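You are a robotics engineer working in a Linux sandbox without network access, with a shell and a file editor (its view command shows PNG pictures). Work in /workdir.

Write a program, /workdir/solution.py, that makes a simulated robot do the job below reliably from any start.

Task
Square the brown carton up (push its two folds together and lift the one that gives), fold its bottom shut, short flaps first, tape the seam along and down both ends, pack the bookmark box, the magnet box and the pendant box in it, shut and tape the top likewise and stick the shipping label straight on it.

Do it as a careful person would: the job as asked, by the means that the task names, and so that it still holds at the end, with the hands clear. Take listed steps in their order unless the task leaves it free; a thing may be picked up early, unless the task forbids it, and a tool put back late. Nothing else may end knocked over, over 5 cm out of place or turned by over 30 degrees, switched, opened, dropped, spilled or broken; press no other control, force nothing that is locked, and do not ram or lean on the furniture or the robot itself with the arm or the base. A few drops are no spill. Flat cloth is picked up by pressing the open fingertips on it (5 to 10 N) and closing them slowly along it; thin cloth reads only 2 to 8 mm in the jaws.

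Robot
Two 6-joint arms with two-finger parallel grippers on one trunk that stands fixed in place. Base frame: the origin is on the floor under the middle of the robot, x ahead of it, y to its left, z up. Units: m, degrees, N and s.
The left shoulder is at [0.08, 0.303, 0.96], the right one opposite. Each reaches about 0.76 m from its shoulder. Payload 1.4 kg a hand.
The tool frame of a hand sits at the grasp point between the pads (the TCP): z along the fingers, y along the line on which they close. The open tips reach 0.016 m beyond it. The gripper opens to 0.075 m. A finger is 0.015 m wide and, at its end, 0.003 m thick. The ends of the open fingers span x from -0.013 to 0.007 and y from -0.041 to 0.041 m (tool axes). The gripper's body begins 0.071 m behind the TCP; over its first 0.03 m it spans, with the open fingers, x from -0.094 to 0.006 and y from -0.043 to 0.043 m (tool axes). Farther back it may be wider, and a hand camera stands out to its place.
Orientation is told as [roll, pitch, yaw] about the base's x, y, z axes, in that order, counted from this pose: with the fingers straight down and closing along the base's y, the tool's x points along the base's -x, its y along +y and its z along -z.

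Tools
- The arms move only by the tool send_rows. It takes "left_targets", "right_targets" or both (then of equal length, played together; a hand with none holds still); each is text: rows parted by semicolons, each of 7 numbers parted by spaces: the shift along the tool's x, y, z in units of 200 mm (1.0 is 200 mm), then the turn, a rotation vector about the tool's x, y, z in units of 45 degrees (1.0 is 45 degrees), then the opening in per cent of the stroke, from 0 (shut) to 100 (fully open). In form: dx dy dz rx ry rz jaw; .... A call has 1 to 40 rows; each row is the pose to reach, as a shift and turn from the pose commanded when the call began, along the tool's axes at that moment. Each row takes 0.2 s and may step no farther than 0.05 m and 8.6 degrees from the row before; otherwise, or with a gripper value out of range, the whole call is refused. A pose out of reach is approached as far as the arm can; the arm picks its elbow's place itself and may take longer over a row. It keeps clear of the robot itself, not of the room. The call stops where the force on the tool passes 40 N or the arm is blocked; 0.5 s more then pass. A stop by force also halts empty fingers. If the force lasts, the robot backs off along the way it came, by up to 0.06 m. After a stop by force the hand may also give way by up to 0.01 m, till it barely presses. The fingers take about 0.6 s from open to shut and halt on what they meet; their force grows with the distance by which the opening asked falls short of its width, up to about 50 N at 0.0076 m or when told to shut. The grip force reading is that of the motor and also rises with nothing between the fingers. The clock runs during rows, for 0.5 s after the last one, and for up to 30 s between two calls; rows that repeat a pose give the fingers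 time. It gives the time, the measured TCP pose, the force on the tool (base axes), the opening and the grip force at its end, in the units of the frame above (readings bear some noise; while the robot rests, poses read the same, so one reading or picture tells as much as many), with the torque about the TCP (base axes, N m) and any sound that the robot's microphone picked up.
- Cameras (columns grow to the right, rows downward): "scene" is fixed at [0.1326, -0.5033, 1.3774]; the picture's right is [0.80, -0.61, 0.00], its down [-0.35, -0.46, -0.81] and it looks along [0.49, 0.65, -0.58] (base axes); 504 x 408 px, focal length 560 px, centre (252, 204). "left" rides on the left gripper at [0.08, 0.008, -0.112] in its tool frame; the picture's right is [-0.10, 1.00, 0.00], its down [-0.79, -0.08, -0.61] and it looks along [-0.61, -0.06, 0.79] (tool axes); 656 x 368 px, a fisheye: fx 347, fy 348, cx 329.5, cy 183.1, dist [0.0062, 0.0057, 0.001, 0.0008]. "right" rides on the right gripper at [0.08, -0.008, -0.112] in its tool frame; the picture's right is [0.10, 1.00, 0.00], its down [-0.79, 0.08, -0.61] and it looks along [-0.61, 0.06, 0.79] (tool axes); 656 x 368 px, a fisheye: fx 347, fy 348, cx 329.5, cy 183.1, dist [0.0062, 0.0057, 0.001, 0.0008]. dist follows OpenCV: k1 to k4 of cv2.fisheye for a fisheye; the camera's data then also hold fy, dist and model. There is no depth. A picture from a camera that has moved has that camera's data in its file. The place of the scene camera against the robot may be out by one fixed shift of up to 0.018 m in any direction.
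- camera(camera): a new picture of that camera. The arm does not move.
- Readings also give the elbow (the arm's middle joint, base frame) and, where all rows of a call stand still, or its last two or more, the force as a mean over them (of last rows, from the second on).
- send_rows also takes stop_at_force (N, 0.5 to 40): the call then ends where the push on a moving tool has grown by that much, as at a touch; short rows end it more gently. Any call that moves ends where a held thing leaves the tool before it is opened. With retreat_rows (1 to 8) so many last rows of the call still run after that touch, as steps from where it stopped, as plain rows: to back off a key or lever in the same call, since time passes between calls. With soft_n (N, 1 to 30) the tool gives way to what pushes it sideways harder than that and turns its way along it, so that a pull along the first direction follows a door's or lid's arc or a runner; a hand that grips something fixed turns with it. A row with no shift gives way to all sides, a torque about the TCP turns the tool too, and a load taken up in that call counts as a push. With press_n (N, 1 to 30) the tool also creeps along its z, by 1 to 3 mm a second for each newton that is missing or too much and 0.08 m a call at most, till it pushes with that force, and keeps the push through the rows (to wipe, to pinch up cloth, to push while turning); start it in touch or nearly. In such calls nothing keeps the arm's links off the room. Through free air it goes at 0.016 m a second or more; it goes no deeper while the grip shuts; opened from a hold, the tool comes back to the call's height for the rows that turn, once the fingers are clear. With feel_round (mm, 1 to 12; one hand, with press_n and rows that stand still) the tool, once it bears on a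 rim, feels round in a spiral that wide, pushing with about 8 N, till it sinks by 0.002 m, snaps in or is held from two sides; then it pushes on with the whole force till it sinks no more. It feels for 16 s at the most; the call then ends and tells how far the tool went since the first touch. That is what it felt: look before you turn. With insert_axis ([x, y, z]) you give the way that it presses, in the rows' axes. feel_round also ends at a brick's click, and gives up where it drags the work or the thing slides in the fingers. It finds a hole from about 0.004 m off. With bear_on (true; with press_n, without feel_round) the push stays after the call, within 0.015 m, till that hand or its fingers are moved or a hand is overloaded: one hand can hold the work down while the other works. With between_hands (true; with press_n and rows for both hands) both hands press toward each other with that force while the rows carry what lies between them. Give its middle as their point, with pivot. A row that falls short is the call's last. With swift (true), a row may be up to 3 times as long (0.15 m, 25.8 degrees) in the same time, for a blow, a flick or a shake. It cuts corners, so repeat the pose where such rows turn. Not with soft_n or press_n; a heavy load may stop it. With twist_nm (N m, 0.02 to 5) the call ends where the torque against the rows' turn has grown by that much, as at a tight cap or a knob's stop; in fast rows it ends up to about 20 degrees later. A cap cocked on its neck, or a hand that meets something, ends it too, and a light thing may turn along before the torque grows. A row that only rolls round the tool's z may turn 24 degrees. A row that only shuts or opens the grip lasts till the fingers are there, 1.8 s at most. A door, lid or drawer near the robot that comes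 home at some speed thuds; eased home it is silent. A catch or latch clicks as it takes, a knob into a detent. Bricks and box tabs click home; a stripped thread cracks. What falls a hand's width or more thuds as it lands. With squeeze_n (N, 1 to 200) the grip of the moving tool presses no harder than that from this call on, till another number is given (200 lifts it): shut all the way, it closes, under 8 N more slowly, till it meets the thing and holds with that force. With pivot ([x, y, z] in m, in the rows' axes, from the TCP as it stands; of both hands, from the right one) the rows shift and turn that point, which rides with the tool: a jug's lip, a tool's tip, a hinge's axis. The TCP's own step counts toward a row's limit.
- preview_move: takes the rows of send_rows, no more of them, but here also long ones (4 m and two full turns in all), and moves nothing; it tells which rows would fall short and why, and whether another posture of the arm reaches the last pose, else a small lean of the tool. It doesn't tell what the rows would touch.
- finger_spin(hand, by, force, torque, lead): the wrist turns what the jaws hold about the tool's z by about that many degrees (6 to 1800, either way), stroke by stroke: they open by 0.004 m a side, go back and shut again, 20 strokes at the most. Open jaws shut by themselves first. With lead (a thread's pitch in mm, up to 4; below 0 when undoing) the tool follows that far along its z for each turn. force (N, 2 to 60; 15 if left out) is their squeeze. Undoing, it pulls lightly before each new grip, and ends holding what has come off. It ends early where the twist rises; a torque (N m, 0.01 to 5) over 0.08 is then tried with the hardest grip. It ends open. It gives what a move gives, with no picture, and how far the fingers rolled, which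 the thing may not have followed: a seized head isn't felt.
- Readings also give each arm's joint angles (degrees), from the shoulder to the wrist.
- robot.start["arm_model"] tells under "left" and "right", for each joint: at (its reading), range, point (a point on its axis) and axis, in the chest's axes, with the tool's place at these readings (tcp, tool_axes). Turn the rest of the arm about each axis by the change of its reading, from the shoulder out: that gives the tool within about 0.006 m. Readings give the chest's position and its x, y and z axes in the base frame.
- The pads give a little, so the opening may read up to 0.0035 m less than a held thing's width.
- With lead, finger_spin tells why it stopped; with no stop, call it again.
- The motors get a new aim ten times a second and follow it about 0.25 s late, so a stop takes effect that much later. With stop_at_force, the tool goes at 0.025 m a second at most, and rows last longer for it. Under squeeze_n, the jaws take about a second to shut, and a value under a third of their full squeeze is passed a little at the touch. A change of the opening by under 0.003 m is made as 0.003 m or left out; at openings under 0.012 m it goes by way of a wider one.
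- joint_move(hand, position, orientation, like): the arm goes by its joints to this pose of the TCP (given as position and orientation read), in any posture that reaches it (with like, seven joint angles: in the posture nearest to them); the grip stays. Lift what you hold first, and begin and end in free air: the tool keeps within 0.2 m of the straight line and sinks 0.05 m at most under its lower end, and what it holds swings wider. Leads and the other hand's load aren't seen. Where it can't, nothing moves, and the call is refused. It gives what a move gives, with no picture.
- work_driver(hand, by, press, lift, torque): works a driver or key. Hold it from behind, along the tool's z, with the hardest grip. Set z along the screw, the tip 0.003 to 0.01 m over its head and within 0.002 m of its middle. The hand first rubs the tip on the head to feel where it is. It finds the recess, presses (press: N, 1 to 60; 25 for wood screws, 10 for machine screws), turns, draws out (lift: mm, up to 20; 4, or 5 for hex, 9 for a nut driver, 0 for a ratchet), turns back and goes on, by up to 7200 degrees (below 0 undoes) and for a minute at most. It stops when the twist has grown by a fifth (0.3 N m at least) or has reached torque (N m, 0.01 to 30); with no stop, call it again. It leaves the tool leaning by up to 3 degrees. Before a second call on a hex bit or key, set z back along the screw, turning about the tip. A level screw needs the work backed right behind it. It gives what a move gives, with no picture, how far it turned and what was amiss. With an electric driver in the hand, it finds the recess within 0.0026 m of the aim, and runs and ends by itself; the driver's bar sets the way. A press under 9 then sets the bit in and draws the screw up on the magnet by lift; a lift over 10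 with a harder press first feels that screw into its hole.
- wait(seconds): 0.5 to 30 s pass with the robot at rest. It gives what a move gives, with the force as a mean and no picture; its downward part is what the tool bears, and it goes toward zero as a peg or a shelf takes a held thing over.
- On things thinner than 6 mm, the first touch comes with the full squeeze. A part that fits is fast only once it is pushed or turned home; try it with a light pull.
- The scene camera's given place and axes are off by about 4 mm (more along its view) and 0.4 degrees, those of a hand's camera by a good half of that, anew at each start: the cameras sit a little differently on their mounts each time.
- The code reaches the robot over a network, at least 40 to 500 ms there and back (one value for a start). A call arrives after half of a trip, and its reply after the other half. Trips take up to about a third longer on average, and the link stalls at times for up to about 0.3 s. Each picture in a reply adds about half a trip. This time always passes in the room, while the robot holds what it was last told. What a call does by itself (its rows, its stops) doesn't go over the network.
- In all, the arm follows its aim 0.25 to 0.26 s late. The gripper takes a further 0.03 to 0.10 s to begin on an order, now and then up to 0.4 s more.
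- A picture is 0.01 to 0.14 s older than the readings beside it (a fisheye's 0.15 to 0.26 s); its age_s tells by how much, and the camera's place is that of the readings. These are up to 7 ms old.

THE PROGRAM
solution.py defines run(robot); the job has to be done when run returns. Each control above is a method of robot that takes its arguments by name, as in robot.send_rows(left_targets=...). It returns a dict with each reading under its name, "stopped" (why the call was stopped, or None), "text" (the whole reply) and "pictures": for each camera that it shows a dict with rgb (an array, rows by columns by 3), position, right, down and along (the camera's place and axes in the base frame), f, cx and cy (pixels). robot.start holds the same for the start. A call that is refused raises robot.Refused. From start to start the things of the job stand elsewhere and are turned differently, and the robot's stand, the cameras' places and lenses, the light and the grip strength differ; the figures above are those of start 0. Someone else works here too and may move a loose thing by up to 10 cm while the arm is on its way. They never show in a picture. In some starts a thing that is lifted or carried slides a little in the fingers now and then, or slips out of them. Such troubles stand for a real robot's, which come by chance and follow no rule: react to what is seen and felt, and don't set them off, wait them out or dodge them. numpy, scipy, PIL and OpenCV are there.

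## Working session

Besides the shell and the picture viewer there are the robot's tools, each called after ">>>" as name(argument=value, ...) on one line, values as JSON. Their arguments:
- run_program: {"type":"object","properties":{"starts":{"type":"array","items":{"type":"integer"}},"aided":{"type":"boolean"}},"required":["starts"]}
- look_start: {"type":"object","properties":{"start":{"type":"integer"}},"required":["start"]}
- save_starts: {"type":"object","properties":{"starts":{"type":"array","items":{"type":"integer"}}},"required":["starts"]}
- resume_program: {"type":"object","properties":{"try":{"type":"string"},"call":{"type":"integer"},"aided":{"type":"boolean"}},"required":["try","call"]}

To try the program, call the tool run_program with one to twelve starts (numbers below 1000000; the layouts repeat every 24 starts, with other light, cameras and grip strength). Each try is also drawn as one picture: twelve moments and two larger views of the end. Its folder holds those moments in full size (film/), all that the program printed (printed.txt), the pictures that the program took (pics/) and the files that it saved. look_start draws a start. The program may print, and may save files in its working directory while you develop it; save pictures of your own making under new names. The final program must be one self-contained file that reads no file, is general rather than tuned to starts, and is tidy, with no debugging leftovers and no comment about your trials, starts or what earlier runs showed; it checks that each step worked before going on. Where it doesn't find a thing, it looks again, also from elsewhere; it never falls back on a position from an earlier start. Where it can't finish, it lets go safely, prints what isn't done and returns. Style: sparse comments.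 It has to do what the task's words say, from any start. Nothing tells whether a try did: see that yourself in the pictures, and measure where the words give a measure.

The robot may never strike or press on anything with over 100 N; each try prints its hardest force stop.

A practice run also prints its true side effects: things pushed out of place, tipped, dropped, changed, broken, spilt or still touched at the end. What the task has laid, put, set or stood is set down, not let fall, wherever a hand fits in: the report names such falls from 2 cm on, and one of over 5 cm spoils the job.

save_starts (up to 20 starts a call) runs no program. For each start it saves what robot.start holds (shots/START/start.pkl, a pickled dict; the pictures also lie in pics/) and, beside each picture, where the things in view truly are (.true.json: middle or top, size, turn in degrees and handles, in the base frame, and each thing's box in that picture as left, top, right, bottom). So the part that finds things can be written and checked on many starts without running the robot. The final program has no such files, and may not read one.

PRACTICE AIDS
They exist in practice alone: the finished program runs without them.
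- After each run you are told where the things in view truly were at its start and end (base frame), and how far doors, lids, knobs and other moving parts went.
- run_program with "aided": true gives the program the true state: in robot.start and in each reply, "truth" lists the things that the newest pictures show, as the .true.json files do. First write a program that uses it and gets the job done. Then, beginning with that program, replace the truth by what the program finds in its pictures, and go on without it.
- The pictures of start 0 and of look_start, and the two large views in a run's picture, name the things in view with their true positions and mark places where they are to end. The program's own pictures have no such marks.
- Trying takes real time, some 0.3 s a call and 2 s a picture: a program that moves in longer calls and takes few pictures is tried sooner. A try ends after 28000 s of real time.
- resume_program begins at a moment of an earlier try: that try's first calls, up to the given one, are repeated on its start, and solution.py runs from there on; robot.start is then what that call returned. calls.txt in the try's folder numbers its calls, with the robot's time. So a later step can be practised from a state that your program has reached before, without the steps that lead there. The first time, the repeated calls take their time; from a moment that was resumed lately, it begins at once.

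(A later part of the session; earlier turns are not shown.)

```bash
cd /workdir && cat src/m_job.py
```

```text
# ---------------------------------------------------------------- the carton

def both(function):
    return {h: function(h) for h in HANDS}


class Job(Gun):
    def choose_station(self):
        """The carton's place for folding, taping and packing."""
        fixed = self.blocks("carton", "gun", *BOXES)
        body = np.array([(x, y, 0.02, 0.001) for x in np.linspace(-HALF_L, HALF_L, 7) for y in np.linspace(-HALF_W, HALF_W, 5)])
        boxes = [lying(T, BOXES[name][1]) for name, T in self.boxes.items()]

        def score(C):
            deck, there = UPTURNED.height, placed(C, body)
            rooms = [room(h, on_short_flap(C, h, deck, 160, 4), on_long_flap(C, h, deck, 0, off=0.015)) for h in HANDS]
            rooms += [room("left", astride(C, deck + 0.08)), room("right", *packing_way(C, "bookmark", -7))]
            gun = placed(rolling(C, -0.126, 0.05, 80), GUN_BALLS)
            need = min(min(rooms) * 0.002, self.on_table(there), beside(there, fixed) - 0.02, beside(gun, fixed), 0.02)
            return need + 0.3 * min(beside(there, boxes) - 0.03, 0) - 0.02 * norm(C[:2, 3] - (0.43, -0.13))

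        spots = [flat_pose(x, y, yaw) for x in np.arange(0.42, 0.5, 0.01) for y in np.arange(-0.16, -0.065, 0.01) for yaw in (-89, -85)]
        self.station, value = first_good(spots, score, 1)
        if value < -0.03:
            raise Failed("there is no place to work on the carton")

    def plan_squaring(self):
        """Choose each hand's pitch and where the raised carton is bent over; returns the room that this takes."""
        C, fixed = self.carton, self.blocks("carton", "gun", *BOXES)
        ahead = self.station @ pose((0, 0.036, 0))
        leaning = np.array([(x, y, z, 0.005) for x, z in ((-0.2, 0.09), (-0.11, 0.01), (0, 0.01)) for y in (-0.12, 0, 0.12)])

        def poses(hand, pitch, D):
            if hand == "left":
                return [at_fold(C, hand, FOLD_A - 0.011, z, pitch) for z in (0.008, 0.05)] + leaving_fold(D, pitch)
            return ([at_fold(C, hand, FOLD_B + 0.02, z, pitch) for z in (0.008, 0.05)]
                    + [at_fold(F, hand, *fold_at(a), pitch) for F, a in ((C, 45), (C, 86), (D, 86))])

        def pitch_for(hand, D):
            return first_good((20, 28, 12, 36), lambda pitch: self.slack(hand, poses(hand, pitch, D), fixed), 0.012)

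        def score(D):
            return min(self.slack("right", [on_ridge(D, a, 6) for a in (88, 134)], fixed), beside(placed(D, leaning), fixed),
                       *[min(pitch_for(h, D)[1], room(h, on_end(D, h, -0.036, HALF_W, 30)) * 0.002) for h in HANDS])

        within = sorted((C @ pose((s, 0, 0)) for s in np.arange(0.05, 0.111, 0.02)), key=lambda D: gap(D, ahead)[0])
        D = first_good([blend(D, ahead, s) for s in (0, 0.25, 0.5, 0.75, 1) for D in within], score, 0.012)[0]
        self.bending, self.pitch = D, both(lambda h: pitch_for(h, D)[0])
        keep_out = [Block(blend(C, D, s), (HALF_L, FLAP_END - 0.005, 0.1)) for s in (0.5, 1)] + [Block(D, (0.13, 0.11, 0.1))]
        for h in HANDS:
            balls = placed(inv(C), arm_balls(h, poses(h, self.pitch[h], D)[0], 0))
            low = balls[balls[:, 2] - balls[:, 3] < 0.048]
            a, b = (low[:, :3] - low[:, 3:]).min(0), (low[:, :3] + low[:, 3:]).max(0)
            keep_out.append(Block(C @ pose((a + b) / 2), (b - a) / 2 + (0.004, 0.004, 0.1)))
        tube = D @ pose((0, -0.036, 0))
        return keep_out + [Block(blend(tube, self.station, s), (HALF_L + 0.012, HALF_W + 0.015, 0.1)) for s in (0, 0.25, 0.5, 0.75)]

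    def make_room(self):
        for _ in range(3):
            self.choose_station()
            keep_out = self.plan_squaring() + [Block(self.station, (HALF_L + 0.02, HALF_W + 0.025, 0.1))]
            self.rest("left")
            if self.gun_home is None:
                self.locate_gun(self.gun @ TURNING)
                self.gun_home = self.gun
            self.gun_turned = self.gun_spot(keep_out)
            self.turn_gun(self.gun_turned)
            self.clear_table(keep_out)
            if self.find_flat_again() < 0.02:
                return

    def find_flat_again(self):
        before, found = self.carton, []
        self.bulk, self.form, self.shear = FLAT_BULK, None, 88.0
        for h in HANDS:
            if apart(self.partner(h), arm_balls(h, at_fold(before, h, 0.075, 0.2), 0)) < 0.05:
                self.rest(other(h))
            near = at_fold(self.carton, h, 0.075 + 0.15 * MIRROR[h], 0.12)
            found.append(self.seek(lambda views: find_flat(views[-1:]), "flat carton", h, apply(self.carton, FLAT_BULK[0]),
                                   distances=(0.28, 0.36), near=near))
        self.carton = blend(*found, 0.5)
        return gap(before, self.carton)[0]

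    def feel_table(self, poses):
        """How far above or below these poses each hand meets the table: as measured, and as commanded."""
        rig, found = self.rig, {}
        rig.move(speed=0.06, **{h: up(T, 0.012) for h, T in poses.items()})
        rig.move(speed=0.02, hold=1, **{h: up(T, 0.008) for h, T in poses.items()})
        first = both(lambda h: (rig.at[h][2, 3] - rig.cmd[h][2, 3], rig.force(h)[2]))
        for height in np.arange(0.007, -0.018, -0.0012):
            todo = [h for h in poses if h not in found]
            if not todo:
                return found
            rig.move(hold=1, **{h: up(poses[h], height) for h in todo})
            for h in todo:
                lag, force = np.subtract((rig.at[h][2, 3] - rig.cmd[h][2, 3], rig.force(h)[2]), first[h])
                if lag > 0.0012 and force > 2 or force > 7:
                    found[h] = (rig.at[h][2, 3] - poses[h][2, 3], height)
        raise Failed("the table is not felt")

    def raise_fold(self, hardest, rise):
        """Push the folds together and lift the right one till the end walls stand; tells whether it gave."""
        rig, C, D, flat = self.rig, self.carton, self.bending, self.form is None
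        first = 2 if flat else 90 - self.shear
        beyond = {"left": (FOLD_A - 0.011, 0.0), "right": vec(0.016, 0) + fold_at(first)}

        def hover(hand, height):
            return up(at_fold(self.carton, hand, *beyond[hand], self.pitch[hand]), height)

        for h in HANDS:
            self.travel(h, hover(h, 0.05), jaw=0.0)
        seen = find_flat([rig.look("scene")]) if flat else None
        if seen is not None and gap(seen, C)[0] > 0.025:
            return False
        felt = self.feel_table({h: hover(h, 0) for h in HANDS[:1 + flat]})
        print("   felt", felt, self.pitch, None if seen is None else gap(seen, C))  # DEBUG
        C = C @ pose((-0.011, 0, 0))
        level = {"left": felt["left"][1] + 0.001, "right": felt["right"][0] + 0.0063 + rise if flat else 0.0}
        crease = level["right"]

        def at_folds(F, angle, lifted=0.0, slack=0.0):
            along, height = fold_at(angle)
            return {"left": at_fold(F, "left", FOLD_A, level["left"] + lifted, self.pitch["left"], lifted * 400),
                    "right": at_fold(F, "right", along + slack, level["right"] + height, self.pitch["right"])}

        def clamp(*stages, speed=0.03):
            paths = both(lambda h: [])
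            for angle, force, *rest in stages:
                F, lifted = rest or (C, 0)
                along, height = fold_at(angle)
                push, poses = unit(F[:3, 0] * (along + 0.11) + EZ * height) * force, at_folds(F, angle, lifted)
                for h, load in (("left", push * (1, 1, 0)), ("right", -push)):
                    paths[h].append(pushing(h, poses[h], (load, apply(poses[h], (0.007, 0, 0.016)))))
            stop = rig.move(speed=speed, hold=2, **paths)
            st(rig, str(stages[-1][:2])); rig.look("scene"); print("      ", angles())  # DEBUG
            return stop, norm(apply(rig.at["left"], TIP) - apply(rig.at["right"], TIP))

        for slack in (0.025, 0.023):
            rig.move(speed=0.03, hold=1, **at_folds(C, first, slack=slack))
            level["right"] = crease - (rig.at["right"][2, 3] - rig.cmd["right"][2, 3])
        clamp((first, 0))
        if flat:
            stop, span = clamp((2, 7))
            for force in np.linspace(8, hardest, 5):
                stop = stop or clamp((8, force))[0]
            if not stop:
                stop, shorter = clamp((14, 17), (20, 12), (30, 9), (35, 7), speed=0.05)
            if stop or shorter > span - 0.008:
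                clamp((8, 6), (2, 3), speed=0.05)
                rig.move(**both(lambda h: [hover(h, z) for z in (0.01, 0.05)]))
                self.set_carton(self.carton, TUBE)
                return False
        clamp(*[stage for stage in ((40, 6), (50, 5), (60, 4), (70, 3), (80, 3), (86, 3)) if stage[0] > first], speed=0.06)
        clamp((86, 1.5, C, 0.012))
        clamp(*[(86, 2.5, blend(C, D, s), 0.012) for s in (0.25, 0.5, 0.75, 1)], speed=0.05)
        rig.move(right=[on_ridge(D, 88, 4), on_ridge(D, 97, 6)], speed=0.04, hold=2)
        rig.move(left=leaving_fold(D, self.pitch["left"]))
        self.set_carton(D, TUBE)
        return True

    def bend_over(self, seconds):
        """Bend the walls' creases well past square, so that they spring back to it."""
        rig, C = self.rig, self.carton
        rig.move(right=[on_ridge(C, a, 6) for a in (105, 115, 125, 134)], speed=0.05)
        rig.wait(seconds)
        rig.move(right=[on_ridge(C, a, 3) for a in (125, 115, 105)] + [on_ridge(C, 95, 0), up(on_ridge(C, 92, 0), 0.04)], speed=0.05)

    def square(self):
        for hardest, rise in ((26, 0), (26, 0.0015), (22, -0.001), (26, 0.0025), (28, 0), (26, 0.001)):
            if self.raise_fold(hardest, rise):
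                self.bend_over(20)
            if self.form is TUBE:
                self.measure("right", "left")
                if self.shear < 12:
                    return
            if self.shear > 78 and self.find_flat_again() > 0.02:
                self.make_room()
        raise Failed("the carton does not square up")

    def hinge(self, keys, force, weight):
        """Take the carton between two fingertips and lead them through keys of (frame, across, height, pitch)."""
        rig, (first, last) = self.rig, (keys[0], keys[-1])
        for h in HANDS:
            self.travel(h, on_end(first[0], h, *first[1:], off=0.025), jaw=0.0)
        rig.move(speed=0.04, hold=2, **both(lambda h: [on_end(first[0], h, *first[1:], off=0.002), on_end(first[0], h, *first[1:], force)]))
        if len(keys) > 6: rig.move(speed=0.06, hold=2, **both(lambda h: [on_end(key[0], h, *key[1:], force, 0, weight) for key in keys[1:5]])); rig.look("scene"); report(self); keys = keys[4:]  # DEBUG
        stop = rig.move(speed=0.06, hold=2, **both(lambda h: [on_end(key[0], h, *key[1:], force, 0, weight) for key in keys[1:-1]]))
        rig.move(speed=0.03, hold=1, **both(lambda h: on_end(last[0], h, *last[1:], force / 3)))
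        rig.move(speed=0.05, **both(lambda h: [on_end(last[0], h, *last[1:], off=off) for off in (0.003, 0.03)]))
        return stop

    def stand_up(self):
        """Lift the tube off-centre, so that it swings bottom up, and set it on its top flaps."""
        keys = ((0, HALF_W, 30), (0, 0.13, 30), (0.1, 0.17, 30), (0.3, 0.195, 28), (0.5, 0.2, 25), (1, 0.19, 20), (1, 0.174, 20), (1, 0.168, 20))
        for force in (5, 7, 6, 8):
            start = self.carton @ pose((0, -0.036, 0))
            self.hinge([(blend(start, self.station, s), 0, height, pitch) for s, height, pitch in keys], force, 1.2)
            self.recognise(TALL, TUBE)
            if self.form is TALL:
                return self.settle()
            self.measure(*HANDS)
        raise Failed("the carton does not stand up")

    def settle(self):
        """Measure the carton, and carry it back to its station if it has left it."""
        for _ in range(3):
            found = self.measure(*HANDS)
            off = gap(self.carton, self.station)
            if off[0] < 0.02 and off[1] < 6:
                return found
            height, lift = (0.085, 0.0) if self.form in (OPEN, SHUT, AJAR[SHUT]) else (0.16, 0.01)
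            keys = ((self.carton, 0), (self.carton, lift), (self.station, lift), (self.station, 0), (self.station, 0))
            self.hinge([(C, 0, height + z, 20) for C, z in keys], 7, 1.2 if lift else 0)
            self.carton = self.station
        raise Failed("the carton does not stay in its place")

    def fold_short_flaps(self, deck, seconds):
        """Both together, far past level, so that they spring back to it."""
        rig, C = self.rig, self.carton
        for h in HANDS:
            self.travel(h, on_short_flap(C, h, deck, 0, off=0.025), jaw=0.0)
        rig.move(speed=0.05, **both(lambda h: on_short_flap(C, h, deck, 0, off=0.003)))
        way = [(a, 1.5) for a in range(15, 121, 15)] + [(135, 3), (150, 4), (160, 4)]
        rig.move(speed=0.04, hold=1, **both(lambda h: [on_short_flap(C, h, deck, *key) for key in way]))
        rig.wait(seconds)
        st(rig, "short"); rig.look("scene"); print("      ", angles())  # DEBUG
        rig.move(speed=0.05, **both(lambda h: [on_short_flap(C, h, deck, a) for a in range(150, 40, -15)]
                                    + [up(on_short_flap(C, h, deck, 45, off=0.02), 0.04)]))

    def fold_long_flaps(self, deck):
        """Both together, with no more force than it takes; returns the angle up to which they were under the fingers."""
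        rig, C = self.rig, self.carton
        for h in ("right", "left"):
            self.travel(h, up(on_long_flap(C, h, deck, 0, off=0.015), 0.035), jaw=0.0)
        rig.move(speed=0.05, **both(lambda h: [on_long_flap(C, h, deck, 0, off=off) for off in (0.015, 0.002)]))
        marks = np.arange(-10, 105, 1.0)
        tips = [np.array([apply(on_long_flap(C, h, deck, a), TIP) for a in marks]) for h in HANDS]
        angle, peak, forces = 0.0, 0.0, vec(3, 3)
        for _ in range(26):
            goal = min(angle + (9 if 20 < angle < 50 else 12), 93)
            if rig.move(speed=0.05, hold=1, **{h: on_long_flap(C, h, deck, goal, force) for h, force in zip(HANDS, forces)}):
                break
            each = marks[[np.linalg.norm(way - apply(rig.at[h], TIP), axis=1).argmin() for h, way in zip(HANDS, tips)]]
            rig.look("scene"); print(f"     goal {goal:.0f} F {forces.round(1)}", each, angles())  # DEBUG
            peak, lags = max(peak, forces.mean()), goal - each - 3
            forces = np.clip(forces + 0.2 * lags + 0.12 * lags.mean(), 2, 11)
            if forces.mean() < peak / 2 - 0.5:
                angle = min(angle, 70)
                break
            angle = each.min()
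            if angle > 84:
                break
        if angle > 78:
            rig.wait(8)
        back = [a for a in (75, 60, 45, 30, 15) if 35 < a < angle] + [min(angle, 35)]
        rig.move(speed=0.06, **both(lambda h: [on_long_flap(C, h, deck, a) for a in back]
                                    + [up(on_long_flap(C, h, deck, back[-1], off=0.015), 0.04)]))
        return angle

    def shut(self, form, angle=0.0):
        """Fold the flaps of one face; the short ones are passed over once the long ones stand at an angle."""
        for seconds in (20, 30, 30, 30):
            if angle < 20:
                self.fold_short_flaps(form.height, seconds)
            last = self.fold_long_flaps(form.height)
            angle = max(angle, last)
            self.set_carton(self.carton, AJAR[form])
            if last <= 78:
                self.bulk = ((0, 0, form.half[2] + 0.037), form.half + (0, 0, 0.037))
            self.settle()
            if last > 78:
                return
        raise Failed("the flaps do not fold down")

    def tape_lies(self, found, hand, line, side, need):
        """Whether tape covers a line on the carton; looks more closely if the pictures at hand don't show it."""
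        if any(tape_share(view, C, *line) > need for view, C in found):
            return True
        points, views = apply(self.carton, chain(*line[:2], 6)), []
        for _ in range(2):
            views += self.view_from(hand, points.mean(0), (0.24, 0.32), (55, 90) if side[2] else (25, 50),
                                    avoid=views, show=points, side=side)
            if views and tape_share(views[-1], self.carton, *line) > need:
                return True
        return False

    def tails_lie(self, found):
        return all(self.tape_lies([(view, C)], view.name, tail_line(self.form, view.name), -inward(C, view.name), 0.6)
                   for view, C in found)

    def seam_lies(self, found, deck):
        return self.tape_lies(found, "right", seam_line(deck), EZ, 0.85)

    def seal(self, form):
        deck = form.height
        for attempt in range(4):
            if not self.tape(deck):
                self.set_carton(self.carton, AJAR[form])
                if not self.seam_lies(self.settle(), deck):
                    if attempt % 2:
                        self.shut(form, 45)
                    continue
            self.set_carton(self.carton, form)
            found = self.settle()
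            if self.seam_lies(found, deck) and self.tails_lie(found):
                return
        raise Failed("the tape does not stay on the seam")

    def turn_over(self):
        """Lift the carton off-centre twice: it swings onto its far side, and from there onto its bottom."""
        S = self.station
        for _ in range(5):
            C = self.carton
            if self.form is UPTURNED:
                self.hinge([(C, -0.055, 0.115, 25), (C, -0.05, 0.145, 25), (C, -0.04, 0.175, 25), (C, -0.03, 0.192, 25),
                            (S, 0.022, 0.192, 25), (S, 0.03, 0.17, 25), (S, 0.0255, 0.14, 25), (S, 0.0255, 0.129, 25)], 5, 1.2)
            else:
                self.hinge([(C, -0.009, 0.0725, 32), (C, -0.009, 0.1, 32), (C, -0.005, 0.125, 32), (C, 0, 0.145, 30),
                            (S, -0.012, 0.145, 18), (S, -0.006, 0.105, 18), (S, -0.006, 0.093, 18)], 5, 1.2)
            self.recognise(UPTURNED, LYING, OPEN)
            if self.form is OPEN:
                return self.settle()
            self.measure(*HANDS)
        raise Failed("the carton does not turn over")

    def recognise(self, *forms):
        """Tell from its outline and its tape which way up the carton stands at its station."""
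        half = np.max([form.half for form in forms], 0) + (0.012, 0.03, 0.005)
        self.carton, self.form, self.bulk = self.station, forms[0], ((0, 0, half[2]), half)
        views = [self.view_carton(h, lambda views: views[-1]) for h in ("right", "left")]
        guesses = []
        for form in forms:
            fits = [find_carton(view, form, self.station) for view in views]
            merit = sum(share + (tape_share(view, C, *tail_line(form, view.name)) if form in TAILS else 0)
                        + (tape_share(view, C, *seam_line(form.height)) - 0.3 if form is UPTURNED else 0)
                        for view, (C, _, share) in zip(views, fits))
            guesses.append((merit, blend(fits[0][0], fits[1][0], 0.5), form))
        print("   merits", [round(g[0], 2) for g in guesses]); report(self)  # DEBUG
        self.set_carton(*highest(guesses)[1:])

    def take_label(self):
        """Peel the label off its feeder with the left hand; returns the poses for laying it."""
        rig, blocks = self.rig, self.blocks("label")
        grasps = [(twist, side, pitch, roll) for roll in (0, -8, 8, -15, 15) for twist in (0, -12, 12, -24, 24, -32, 32)
                  for pitch in (30, 38) for side in (-1, 1)]

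        def score(grasp):
            return min(self.slack("left", peeling(self.label, *grasp), blocks, 0.025), room("left", *laying(self.carton, *grasp[:2])) * 0.002)

        for _ in range(3):
            old, (grasp, value) = self.label, first_good(grasps, score, 0.01)
            if value < 0:
                break
            self.label = self.seek(lambda views: find_label(views, old[:3, 3]), "label", "left", apply(old, (0, 0, FEEDER_TOP)),
                                   distances=(0.2, 0.26), near=up(old @ label_grasp(*grasp), 0.06))
            if gap(old, self.label)[0] < 0.02 and score(grasp) > min(value, 0.004) - 0.002:
                way = peeling(self.label, *grasp)
                self.travel("left", way[0], jaw=0.025)
                rig.move(left=way[1:3], speed=0.04, hold=2)
                rig.play({"left": [(way[2], 0.0)] * 7}, squeeze_n=200)
                rig.move(left=way[3:], speed=0.04)
                st(rig, f"label {grasp} {value:.3f}", ["left"]); self.snapshot("left")  # DEBUG
                return laying(self.carton, *grasp[:2])
        raise Failed("the label cannot be taken")

    def lay_label(self):
        rig, C, way = self.rig, self.carton, self.take_label()

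        def dab(along, across, height, force=0.0):
            point = apply(C, LABEL_PLACE + (along, across, height))
            return pushing("right", tip_at(point, end_axes(C, "right", 25, 8)), (-EZ * force, point))

        self.travel("right", dab(0.14, 0, 0.07), jaw=0.0)
        self.load["left"] = np.array([(x, 0, z, 0.025) for x in (-0.02, 0.02) for z in (0.03, 0.07, 0.1)])
        self.travel("left", way[0])
        self.load["left"] = None
        rig.move(left=way[1:4], speed=0.03, hold=2)
        rig.move(right=[dab(0.03, 0, 0.025), dab(0.03, 0, 0.003), dab(0.03, 0, 0, 5)], speed=0.05, hold=2)
        rig.release("left", 0.008)
        rig.move(left=way[4:], speed=0.04)
        self.rest("left")
        dabs = [dab(0.03, 0, 0.01)]
        for along, across in ((0, 0), (-0.04, 0.02), (-0.04, -0.02), (0, -0.02), (0.042, -0.02), (0.042, 0.02), (0, 0.02)):
            dabs += [dab(along, across, 0.008), dab(along, across, 0, 6), dab(along, across, 0, 6), dab(along, across, 0.008)]
        rig.move(right=dabs + [dab(0.08, 0, 0.06)], speed=0.05)

    def stick_label(self):
        for _ in range(3):
            self.rest("right")
            self.measure("left")
            self.lay_label()
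            middle, views = apply(self.carton, LABEL_PLACE), []
            for _ in range(2):
                views += self.view_from("right", middle, elevations=(65, 90), avoid=views)
                if views and white_at(views[-1], middle):
                    return
        raise Failed("the label does not stay on the carton")

    def recover(self):
        """Find the thing that has slipped from the fingers."""
        hand, name = self.carried[:2]
        below = self.rig.at[hand][:3, 3] * (1, 1, 0) + EZ * TABLE
        self.load[hand], self.carried = None, None
        self.back_off()
        self.rest(other(hand))
        if name == "gun":
            self.gun = self.hunt(find_gun, "tape gun", below)
        elif not (self.form is OPEN and self.lies_inside(name)):
            self.boxes[name] = self.hunt(lambda views: find_box(views, name), name + " box", below)

    def attempt(self, step):
        for _ in range(4):
            try:
                return step()
            except Slipped:
                print("  SLIPPED", self.carried and self.carried[1], self.rig.at["right"][:3, 3])  # DEBUG
                self.recover()
        raise Failed("things keep slipping from the fingers")

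    def let_go(self):
        self.back_off()
        if self.carried and self.carried[1] == "gun":
            self.put_gun(self.carried[2])
        elif self.carried:
            self.set_down(*self.carried)
        self.rest("right", "left")

    def steps(self):
        yield "finding the things", self.survey
        yield "making room", self.make_room
        yield "squaring the carton up", self.square
        yield "standing it bottom up", self.stand_up
        yield "shutting its bottom", lambda: self.shut(UPTURNED)
        yield "taping its bottom", lambda: self.seal(UPTURNED)
        yield "turning it over", self.turn_over
        for name in BOXES:
            yield f"packing the {name} box", lambda name=name: self.pack(name)
        yield "shutting its top", lambda: (self.settle(), self.shut(SHUT))
        yield "taping its top", lambda: self.seal(SHUT)
        yield "putting the tape gun back", lambda: self.turn_gun(self.gun_home)
        yield "sticking the label on", self.stick_label
        yield "clearing the hands", lambda: self.rest("right", "left")


def run(robot):
    job = Job(robot)
    steps = list(job.steps())
    try:
        while steps:
            job.attempt(steps[0][1])
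            steps.pop(0)
    except Exception as reason:
        print(f"Stopped: {reason}. Not done: {', '.join(name for name, _ in steps)}.")
        try:
            job.let_go()
        except Exception as reason:
            print(f"The hands are not clear: {reason}.")
```

```bash
cd /workdir && cat src/l_gun.py && cat dev.py && cat dry.py && cat go.sh sl.sh
```

```text
# ---------------------------------------------------------------- the tape gun

GUN_JAW = 0.05
END, TAIL = HALF_L + 0.008, 0.052


class Gun(Boxes):
    def gun_spot(self, keep_out):
        """A place and a turn in which the gun can be set down with one grasp and taken with the other."""
        blocks, home = self.blocks("gun"), self.gun_home
        spots = [flat_pose(home[0, 3] + x, home[1, 3] + y, yaw) for x in np.arange(-0.2, 0.081, 0.02)
                 for y in np.arange(-0.12, 0.061, 0.02) for yaw in range(40, 111, 7)]

        def score(G):
            balls = placed(G, GUN_BALLS)
            holds = [up(G @ grasp, z) for grasp in (TURNING, WORKING) for z in (0, 0.08)]
            return min(room("right", *holds) * 0.002, beside(balls, blocks + keep_out), self.on_table(balls[6:]) - 0.029, 0.022
                       ) - 0.03 * abs(G[1, 3] - home[1, 3]) - 0.01 * abs(G[0, 3] - home[0, 3])

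        G, value = first_good(spots, score, 1)
        if value < 0:
            raise Failed("there is no room to turn the tape gun")
        return G

    def locate_gun(self, H):
        old = self.gun
        self.gun = self.inspect(lambda views: find_gun(views, old[:3, 3]), "tape gun", "right", H,
                                apply(old, (-0.04, -0.01, 0.045)), STROKE)

    def can_grasp(self, G, grasp):
        return self.slack("right", [G @ grasp, up(G @ grasp, 0.06)], self.blocks("gun"), GUN_JAW) > 0.004

    def take_gun(self, grasp):
        """Tells whether the gun is in the hand, which then stands a little above its place."""
        rig = self.rig
        self.locate_gun(self.gun @ grasp)
        G = self.gun
        if not self.can_grasp(G, grasp):
            return False
        self.travel("right", up(G @ grasp, 0.06), jaw=GUN_JAW)
        if not rig.move(right=up(G @ grasp, 0.002), speed=0.05, hold=1, options=GENTLY):
            if 0.017 < rig.grip("right", 200) < 0.026:
                self.gun, self.carried = None, ("right", "gun", G, grasp)
                self.load["right"] = placed(inv(grasp), GUN_BALLS)
                rig.move(right=[bearing_gun(up(G, z), grasp) for z in (0.003, 0.04)], speed=0.05, hold=1)
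                return True
        rig.release("right", GUN_JAW)
        rig.move(right=up(G @ grasp, 0.08))
        return False

    def put_gun(self, G):
        rig, grasp = self.rig, self.carried[-1]
        self.travel("right", bearing_gun(up(G, 0.04), grasp))
        rig.move(right=[bearing_gun(up(G, 0.002), grasp), up(G @ grasp, 0.002)], speed=0.04, hold=1)
        rig.release("right", GUN_JAW)
        self.gun, self.load["right"], self.carried = G, None, None
        rig.move(right=up(rig.cmd["right"], 0.08))

    def turn_gun(self, G):
        """Bring the gun to this pose on the table, in stages if no one grasp does it, and see that it lies there."""
        def stage(now):
            turn = wrap(heading(now[:3, 0]) - heading(G[:3, 0]))
            holds = [grasp for grasp in GUN_GRASPS if self.can_grasp(now, grasp)]
            goals = [G @ flat_pose(0, 0, turn * s, 0) for s in (0, 0.25, 0.5, 0.75)]
            return next(((goal, grasp) for goal in goals for grasp in holds if self.can_grasp(goal, grasp)), None)

        for _ in range(8):
            off, plan = gap(self.gun, G), stage(self.gun)
            if off[0] < 0.02 and off[1] < 7:
                return
            if plan is None:
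                self.drag_gun(lambda S: self.on_table(S[:3, 3]) > 0.08 and stage(S), lambda S: gap(S, G)[0] < off[0] - 0.08)
            elif self.take_gun(plan[1]):
                self.put_gun(plan[0])
                self.locate_gun(self.gun @ plan[1])
        raise Failed("the tape gun cannot be moved")

    def drag_gun(self, *tests):
        plan = next(filter(None, (self.drag_plan(self.gun, HUB, GUN_BALLS, self.blocks("gun"), test) for test in tests)), None)
        if plan is None:
            raise Failed("the tape gun lies out of reach")
        before = self.gun
        self.locate_gun(before @ plan[1])
        if gap(before, self.gun)[0] < 0.02:
            self.drag(self.gun, *plan, 11)
            self.gun = plan[2]
            self.locate_gun(self.gun @ plan[1])

    def hold_gun(self):
        for _ in range(4):
            if not self.can_grasp(self.gun, WORKING):
                self.turn_gun(self.gun_turned)
            if self.take_gun(WORKING):
                return
        raise Failed("the tape gun cannot be taken")

    def steadying_for(self, C, deck):
        """The gun's lean for the left end wall, and two poses for the left hand clear of it: one waiting, one holding."""
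        sweeps, blocks = {}, self.blocks("carton")
        for lean in (56, 62, 68, 74, 80, 86):
            guns = [rolling(C, a, deck + z, lean) for a, z in ((-0.1, 0.012), (-0.13, 0), (-0.125, -TAIL), (-0.14, -TAIL))]
            body = np.vstack([placed(G, GUN_BALLS) for G in guns])
            if min(self.slack("right", [G @ WORKING for G in guns], blocks, 0.022), beside(body, blocks)) > 0.006:
                sweeps[lean] = np.vstack([body] + [arm_balls("right", self.rig.corrected("right", G @ WORKING, -1), 0.022) for G in guns])
        if not sweeps:
            raise Failed("the tape gun does not reach the carton's left end")
        top, dice = [Block(up(C, deck / 2), (0.114, 0.079, deck / 2))], np.random.default_rng(0)
        low, high = vec(-0.06, -0.055, -70, 35, -120), vec(0.05, -0.03, 20, 80, 60)

        def score(style):
            poses = [steadying(C, deck + z, style) for z in (0, 0.025)]
            worst = min(room("left", *poses) * 0.001 - 0.01, beside(arm_balls("left", poses[0], 0), top) - 0.004)
            if worst < 0:
                return worst - 0.1, 0
            balls = arm_balls("left", self.rig.corrected("left", up(poses[0], 0.01), -1), 0)
            return max((min(apart(balls, sweep), 0.05) - 0.0003 * abs(lean - 68), lean) for lean, sweep in sweeps.items())

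        style = max(dice.uniform(low, high, (200, 5)), key=score)
        best = score(style)
        for size in np.geomspace(0.1, 0.02, 150):
            trial = np.clip(style + (high - low) * dice.normal(0, size, 5), low, high)
            style, best = max((style, best), (trial, score(trial)), key=lambda pair: pair[1])
        print("   steadying", best, style)  # DEBUG
        if best[0] < 0.003:
            raise Failed("the left hand cannot steady the carton")
        waits = [arm_frames("left", vec(a, b, 85, 55, 90, 0))[-1] for a in (10, 0, -8, -15) for b in (-10, -25)]
        aside = first_good(waits, lambda T: self.slack("left", [T], blocks, partner=sweeps[best[1]]), 0.04)[0]
        return best[1], aside, style

    def roller(self):
        return apply(inv(self.carton) @ self.rig.at["right"] @ inv(WORKING), ROLLER)

    def roll(self, *keys):
        """Lead the gun through keys of taping(); tells whether that ran out tape in one piece."""
        rig, rig.heard = self.rig, ""
        stop = rig.move(right=[taping(self.carton, *key) for key in keys], speed=0.04, turn=20, hold=1)
        print("     roll", (self.roller() * 1000).round(), (rig.force("right") + EZ * 4.7) @ self.carton[:3, :3], rig.heard)  # DEBUG
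        return not stop and "rip" in rig.heard and "snap" not in rig.heard

    def meet_wall(self, along, height, lean, force):
        """Press the roller on an end wall and return where it meets it."""
        for _ in range(3):
            self.roll((along, height, lean, force, 0 if along > 0 else 180))
            before, along = along, self.roller()[0]
            if abs(along - before) < 0.004:
                break
        return along

    def first_half(self, deck, C):
        """Up the right end wall and along the seam, while the left hand keeps the flaps down."""
        rig, axle = self.rig, deck + 0.012
        self.travel("right", taping(C, END + 0.04, deck - TAIL + 0.01, 0))
        self.travel("left", astride(C, deck + 0.08), jaw=STROKE)
        rig.move(left=astride(C, deck + 0.02), speed=0.05)
        rig.move(left=[astride(C, deck + 0.005), astride(C, deck, 13)], speed=0.04, hold=1, jaw=0.044)
        self.roll((END + 0.012, deck - TAIL, 0))
        self.carton = C @ pose((self.meet_wall(END, deck - TAIL, 0, 6) - END, 0, 0))
        good = self.roll((END, deck - 0.005, 0, 6, 0), (END - 0.002, axle + 0.002, 0, 4.5, 15), (0.1, axle + 0.002, 0, 5, 70))
        if good and self.roller()[0] > 0.104:
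            self.roll((0.106, axle + 0.016, 0), (0.098, axle + 0.012, 0), (0.098, axle, 0, 5))
        good = (good and self.roller()[0] < 0.105 and self.roll((0.09, axle, 0, 9), (0.01, axle, 0, 10))
                and abs(self.roller()[2] - axle + 0.004) < 0.016)
        if not good:
            along, _, height = self.roller()
            self.roll((along + 0.012, height + 0.005, 0), (along + 0.02, deck + 0.1, 0))
        rig.move(left=[astride(C, deck + 0.005), astride(C, deck + 0.05, along=-0.11)], speed=0.08)
        return good

    def second_half(self, deck, C, lean, aside, style):
        """On along the seam and down the left end wall, where the left hand steadies the carton."""
        rig, axle = self.rig, deck + 0.012
        self.bulk = ((0, 0, deck / 2), (HALF_L, HALF_W, deck / 2))
        self.travel("left", aside, jaw=0.0)
        good = self.roll((-0.04, axle, lean * 0.15, 9), (-0.075, axle, lean * 0.5, 8), (-0.09, axle, lean, 7))
        if good:
            level = min(deck, self.roller()[2] - 0.008)
            self.travel("left", steadying(C, deck + 0.025, style))
            rig.move(left=[steadying(C, deck + 0.002, style), steadying(C, deck, style, 12)], speed=0.04, hold=1)
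            for wide in (0.008, 0.018):
                self.roll((-0.11, axle, lean, 6), (-END - wide, level + 0.007, lean, 4), (-END - wide / 2, level - 0.013, lean, 2, 180))
                wall = self.meet_wall(-END, level - 0.017, lean, 5)
                if self.roller()[2] < level - 0.003:
                    break
            good = self.roller()[2] < level - 0.003 and self.roll((wall, level - TAIL, lean, 5.5, 180))
            self.roll((wall - 0.016, self.roller()[2], lean))
            rig.move(left=[steadying(C, deck + 0.002, style), steadying(C, deck + 0.018, style)], speed=0.06)
            self.travel("left", aside)
        self.roll((-0.138, max(self.roller()[2], deck - 0.01), lean), (-0.128, deck + 0.03, lean * 0.8),
                  (-0.1, deck + 0.075, lean * 0.5), (-0.05, deck + 0.105, lean * 0.2))
        return good

    def tape(self, deck):
        """One strip from wall to wall, torn off as the gun leaves; tells whether it is whole."""
        self.hold_gun()
        C = self.carton
        self.measure("left")
        if gap(C, self.carton)[0] > 0.02 or gap(C, self.carton)[1] > 7:
            self.put_gun(self.gun_turned)
            return False
        self.carton = C
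        plan = self.steadying_for(C, deck)
        good = self.first_half(deck, C) and self.second_half(deck, C, *plan)
        self.rig.look("scene"); print("   taped", good, angles())  # DEBUG
        self.put_gun(self.gun_turned)
        return good
# development loader: everything in src/ in one namespace, plus logging against the truth
import glob, pickle, json, os, sys, time, atexit, traceback
os.environ['OMP_NUM_THREADS']=os.environ['OPENBLAS_NUM_THREADS']='1'
for _f in sorted(glob.glob('/workdir/src/*.py')):
    exec(compile(open(_f).read(), _f, 'exec'))
cv2.setNumThreads(1)
np.set_printoptions(precision=3, suppress=True, linewidth=170)
KNOWN={}
def to_rpy(R): return Rotation.from_matrix(R @ DOWN).as_euler("xyz", degrees=True)
FORMS=[None,TUBE,TALL,UPTURNED,OPEN,SHUT,AJAR[UPTURNED],AJAR[SHUT],LYING]
def truth(reply):
    t = reply.get('truth') or []
    if isinstance(t, dict): t = t['things']
    d = {x['name'].replace('brown carton ', ''): x for x in t}
    KNOWN.update(d); return d
def start_truth(n):
    T = {}
    for s in (n % 24, n % 24 + 24):
        for c in ('scene', 'left', 'right'):
            f = f'/workdir/shots/{s}/pics/000_{c}.true.json'
            if os.path.exists(f):
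                for t in json.load(open(f))['things']: T[t['name'].replace('brown carton ', '')] = t
    return T
def angles(d=None):
    d=KNOWN if d is None else d
    return ' '.join(f"{''.join(w[0] if w!='back' else 'k' for w in k.split()[:-1])}{'W' if k.endswith('wall') else ''}={v['now']:.0f}" for k, v in sorted(d.items()) if k=='left wall' or 'flap' in k and abs(v['now'])>2)
def kframe(d=None):
    d=KNOWN if d is None else d
    l,r=vec(*d['left wall']['centre']),vec(*d['right wall']['centre'])
    u=unit(r-l); v=-unit(d['left wall']['axis']); v=unit(v-u*(u@v))
    return pose((l+r)/2,np.c_[u,v,np.cross(u,v)])
def err(T,t,per=360,dy=0):
    if T is None: return 'NONE'
    if t is None: return '(%.0f %.0f %.0f)'%(T[0,3]*1000,T[1,3]*1000,heading(T[:3,0]))
    return '%.0f %.0f %.1f'%(*(T[:2,3]-t['centre'][:2])*1000,wrap(heading(T[:3,0])-t['yaw']-dy,per))
def keep(v,name):
    pickle.dump(v.__dict__,open(name+'.pkl','wb')); cv2.imwrite(name+'.png',v.rgb[...,::-1])
def load(f):
    v=View.__new__(View); v.__dict__=pickle.load(open(f,'rb')); return v
def ortho(v,T,xr,yr,res=0.0005,grid=0.02):
    xs=np.arange(xr[0],xr[1],res);ys=np.arange(yr[1],yr[0],-res)
    P=np.stack([*np.meshgrid(xs,ys),np.zeros((len(ys),len(xs)))],-1)
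    uv=v.project(apply(T,P)).astype(np.float32)
    return cv2.remap(v.rgb[...,::-1],uv[...,0],uv[...,1],cv2.INTER_CUBIC).copy()
class Counted:
    # counts calls, keeps the truth and the replies' texts
    def __init__(self,robot,n0=0):
        self._r=robot; self.n=n0; self.start=robot.start; self.Refused=robot.Refused; self.txt=open('texts.txt','w'); truth(robot.start)
    def __getattr__(self,name):
        def call(**kw):
            self.n+=1
            r=getattr(self._r,name)(**kw); truth(r)
            odd={k:v for k,v in r.items() if not k.startswith(('left_','right_','chest')) and 'joints allow' not in k and k not in('t','stopped','text','pictures','truth','arm_model','stops so far') and v!='rip'}
            if r.get('stopped'): odd['stopped']=r['stopped']
            if name!='camera': self.txt.write(f'#{self.n} {name} '+r['text']+'\n'); self.txt.flush()
            if odd and name!='camera': print(f'   !#{self.n}',str(odd)[:200])
            return r
        return call
def st(rig, tag='', hands=HANDS):
    s = f"[#{rig.robot.n} {rig.last['t']:.0f}s] {tag}"
    for h in hands:
        s += f" | {h[0]} p={rig.at[h][:3,3]} e={((rig.at[h][:3, 3] - rig.cmd[h][:3, 3]) * 1000).round(0)} F={rig.force(h)} o={rig.opening(h)*1000:.1f}"
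    print(s)
def save(job,tag):
    r=job.rig.robot; job.rig.robot=None; job.rig.__dict__.pop('seen',None)
    pickle.dump((r.n,{k:(FORMS.index(v) if k=='form' else v) for k,v in job.__dict__.items() if k!='rig'},job.rig.__dict__,dict(KNOWN)),open(f'state_{tag}.pkl','wb')); job.rig.robot=r
    print(f'== {tag} done at call {r.n}, {job.rig.last["t"]:.0f} s')
def begin(robot,cls,resume=None):
    sys.stdout=open('log.txt','w',buffering=1)
    if not resume: return cls(Counted(robot))
    n,a,b,known=pickle.load(open(f'/workdir/runs/{resume[0]}/state_{resume[1]}.pkl','rb'))
    job=cls.__new__(cls); job.__dict__.update(a); job.rig=Rig.__new__(Rig); job.rig.__dict__.update(b); job.rig.robot=Counted(robot,n); KNOWN.update(known)
    if isinstance(job.form,int): job.form=FORMS[job.form]
    return job
def report(job):
    s='   '
    K=KNOWN
    if job.carton is not None and job.form is None: s+='flat '+err(job.carton,K.get('brown carton'))
    elif job.carton is not None:
        try:
            T=kframe(); d=apply(inv(job.carton),T[:3,3])*1000
            s+='carton true-in-frame %s yaw %.1f z-axis %s'%(d.round(0),wrap(heading(T[:3,0])-heading(job.carton[:3,0]),180),T[:3,2].round(2))
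        except Exception as e: s+=repr(e)
    s+=' '+angles()+' | '+' '.join(k[0]+' '+err(T,K.get(k+' box'),90)+' |' for k,T in job.boxes.items())+' gun '+err(job.gun,K.get('red tape gun'))
    print(s)
def devrun(robot,resume=None,upto=99,before=None):
    job=begin(robot,Job,resume); job.report=None; del job.report
    first=0 if not resume else int(resume[1])+1
    try:
        if before: before(job)
        for i,(name,step) in enumerate(job.steps()):
            if first<=i<=upto:
                t=time.process_time(); print('--',i,name,time.strftime('%H:%M:%S'))
                job.attempt(step); job.rig.look('scene'); report(job); print('   cpu %.0f'%(time.process_time()-t)); save(job,str(i))
    except Exception:
        print('\n'.join(l for l in traceback.format_exc().splitlines() if l.startswith('  File') or not l.startswith(' '))[-700:]); st(job.rig,'END'); job.rig.look('scene'); report(job)
    return job
def picview(png,cast=None):
    d=json.load(open(png[:-4]+'.json')); d['rgb']=cv2.imread(png)[...,::-1]
    return View(d,cast)
def runviews(run,rig):
    # (name, view) for every picture of a run, posed as the rig would
    import re
    R=sorted(glob.glob('/workdir/runs/'+run+'*'))[-1]; reads=[]
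    for blk in re.split(r'(?m)^#',open(R+'/texts.txt').read())[1:]:
        g=lambda k:eval(re.search(k+r': (.*)',blk)[1])
        reads.append({h:(pose(g(h+'_position'),from_rpy(g(h+'_orientation'))),g(h+'_opening')) for h in HANDS})
    for f in sorted(glob.glob(R+'/pics/*.png'),key=lambda f:int(os.path.basename(f).split('_')[0])):
        cam=f[:-4].split('_')[-1]
        if cam=='scene': continue
        d=json.load(open(f[:-4]+'.json')); d['rgb']=cv2.imread(f)[...,::-1]
        r=min(reads,key=lambda r:norm(apply(r[cam][0],(0.08,-0.008*MIRROR[cam],-0.112))-d['position']))
        for h in HANDS: rig.read[h]=r[h][0]; rig.at[h]=rig.corrected(h,r[h][0]); rig.last[h+'_opening']=r[h][1]
        yield os.path.basename(f)[:-4],rig.look(cam,d)
def loadjob(run,tag):
    n,a,b,known=pickle.load(open(sorted(glob.glob('/workdir/runs/'+run+'*'))[-1]+f'/state_{tag}.pkl','rb'))
    job=Job.__new__(Job); job.__dict__.update(a); job.rig=Rig.__new__(Rig); job.rig.__dict__.update(b); KNOWN.update(known)
    if isinstance(job.form,int): job.form=FORMS[job.form]
    return job
def overlay(v,P,name):
    im=v.rgb[...,::-1].copy(); im[v.hidden>0.5]//=2
    for u in v.project(P): cv2.circle(im,(int(round(u[0]*16)),int(round(u[1]*16))),12,(0,255,0),-1,shift=4)
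    cv2.imwrite(name,im)
def surveyed(run,start):
    # calibrate offline on the survey pictures of a run
    class R: pass
    r=R(); r.start=pickle.load(open(f'/workdir/shots/{start%24}/start.pkl','rb')); rig=Rig(r)
    named=list(runviews(f'{run}_start{start}',rig))[:26]; views=[v for _,v in named]
    T,ok=adjust(rig,views[:22],spot_flat(views[:3]))
    for v in views: rig.repose(v)
    return rig,named,T
# kinematic dry run of the whole job without vision: finds Python errors and planning failures
from dev import *
import dev, io, contextlib
from multiprocessing import Pool
L=pickle.load(open('layouts.pkl','rb'))
class Bot:
    def __init__(s,n):
        s.start=pickle.load(open(f'shots/{n}/start.pkl','rb')); s.n=0; s.t=0; s.width=0; s.hold=set()
        s.T={h:rest_pose(h) for h in HANDS}; s.o=dict.fromkeys(HANDS,0.0); s.start=dict(s.start,**s.reply())
    def reply(s):
        r={'stopped':None,'text':'','t':s.t,'heard':'rip'}
        for h in HANDS: r.update({h+'_position':s.T[h][:3,3],h+'_orientation':to_rpy(s.T[h][:3,:3]),h+'_opening':s.o[h],h+'_force':[0,0,0]})
        return r
    def wait(s,seconds): s.t+=seconds; s.n+=1; return s.reply()
    def send_rows(s,**k):
        s.n+=1; rows=0
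        for h in HANDS:
            if h+'_targets' in k:
                R=k[h+'_targets'].split(';'); rows=len(R); x=np.array(R[-1].split(),float); assert rows<=40
                s.T[h]=s.T[h]@pose(x[:3]*0.2,expm(np.radians(x[3:6]*45))); want=x[6]*0.00075
                if want>0: s.o[h]=want; s.hold.discard(h)
                elif rows==7 and len(set(r.strip() for r in R))==1 and 'squeeze_n' in k: s.o[h]=s.width; s.hold.add(h)
                elif h not in s.hold: s.o[h]=0
        s.t+=rows*0.2+0.9; return s.reply()
class V:
    def __init__(s,T,name): s.T=T; s.name=name
class Dry(Job):
    def __init__(s,n):
        Job.__init__(s,Bot(n)); l=L[n]; s.rig.look=lambda c,d=None:V(s.rig.at.get(c,np.eye(4))@pose(CAMERA),c)
        s.boxes=dict(l['boxes']); s.label=l['label']; s.carton=l['carton']; s.edge=l['edge']
        s.gun=l['gun'] if l['gun'] is not None else flat_pose(s.edge[0,3]+0.24,min(-0.4,apply(s.carton,(0.26,0,0))[1]-0.12),0); s.widen()
    def survey(s): pass
    def seek(s,finder,name,hand,target,views=(),**w):
        if not views and not s.view_from(hand,target,**w): print('NOVIEW',name,hand)
        if name=='carton': return (V(None,hand),s.carton,0.0)
        if name.endswith(' box'): s.rig.robot.width=BOXES[name[:-4]][1][1]; return s.boxes[name[:-4]]
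        s.rig.robot.width={'tape gun':0.0218,'label':0.0003}.get(name,0)
        return {'tape gun':s.gun,'label':s.label,'flat carton':s.carton}.get(name,True)
    def feel_table(s,poses): return both(lambda h:(0,0))
    def recognise(s,*f):
        s.carton=s.station; s.view_carton('right',None); s.view_carton('left',None); s.set_carton(s.station,TALL if TALL in f else LYING if s.form is UPTURNED else OPEN)
    def tape_lies(s,*a): return True
    def lies_inside(s,name): s.view_from("right", apply(s.carton,(0,0,0.05)), (0.3, 0.36), (72, 90), show=apply(s.carton, INSIDE)); return True
    def meet_wall(s,a,h,l,f): s.roll((a,h,l,f,0 if a>0 else 180)); return a
    def roll(s,*k): Job.roll(s,*k); s.k=k[-1]; return True
    def roller(s): return vec(s.k[0],0,s.k[1]) if hasattr(s,'k') else np.zeros(3)
dev.white_at=lambda *a:True; dev.report=lambda j:None; dev.find_flat=lambda v:None
def one(n):
    buf=io.StringIO(); t=time.time(); res='ok'
    with contextlib.redirect_stdout(buf):
        j=Dry(n)
        try:
            for name,step in j.steps(): print('STEP',name); j.attempt(step)
            res+=' pitch %s D %s'%(list(j.pitch.values()),err(j.bending,None))
        except Failed as e: res=f'FAILED in {name}: {e} '+' '.join(f.name for f in traceback.extract_tb(e.__traceback__)[2:])
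        except Exception: res=' '.join(f'{f.name}:{f.lineno}' for f in traceback.extract_tb(sys.exc_info()[2])[2:])+' '+repr(sys.exc_info()[1])
    odd=[];step=''
    for l in buf.getvalue().splitlines():
        if l.startswith('STEP'): step=l[5:14]
        elif 'label (' in l: res+=' '+l.split('label')[1].split('|')[0]
        elif 'OUT OF' in l or 'NOVIEW' in l or 'trouble' in l: odd.append(step+':'+l)
    return f'{n:2d} cpu {time.time()-t:.0f} sim {j.rig.robot.t:.0f} calls {j.rig.robot.n} {res}'+(f'\n     {len(odd)} odd: {odd[0]} .. {odd[-1]}' if odd else '')
if __name__=='__main__':
  with Pool(2) as p:
    for s in p.imap(one,[int(a) for a in sys.argv[1:]] or range(24)): print(s,flush=True)
#!/bin/bash
# go.sh [rundir tag [upto]]
cd /workdir
if [ -z "$1" ]; then A=""; else R=$(basename $(ls -d runs/$1_* | head -1)); [ -n "$4" ] && R=$1_start$4; A=",('$R','$2'),${3:-99}"; python3 -c "
import sys; sys.path.insert(0,'/workdir')
from dev import *
print('$R call',pickle.load(open('/workdir/runs/$R/state_$2.pkl','rb'))[0])"; fi
cat > solution.py <<E
import sys; sys.path.insert(0,'/workdir')
from dev import *
def run(robot):
    devrun(robot$A)
E
#!/bin/bash
# sl.sh RUN START [from-step] : compact log
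cd /workdir; sed -n "/^-- ${3:-0} /,\$p" runs/$1_start$2/log.txt | grep -v "${X:-@@@}\|goal [1-7]\|'heard': 'rip\|'heard': 'snap\|      lW\|\[#.*([0-9]\|cpu \|calib\|/dev.py\|in attempt\|Traceback\|felt\|span" | sed 's/np.float64//g; s/  */ /g; s/ | [bmp] -\?[0-9].*gun/ gun/' | cut -c1-${W:-170} | tail -${T:-200}
```

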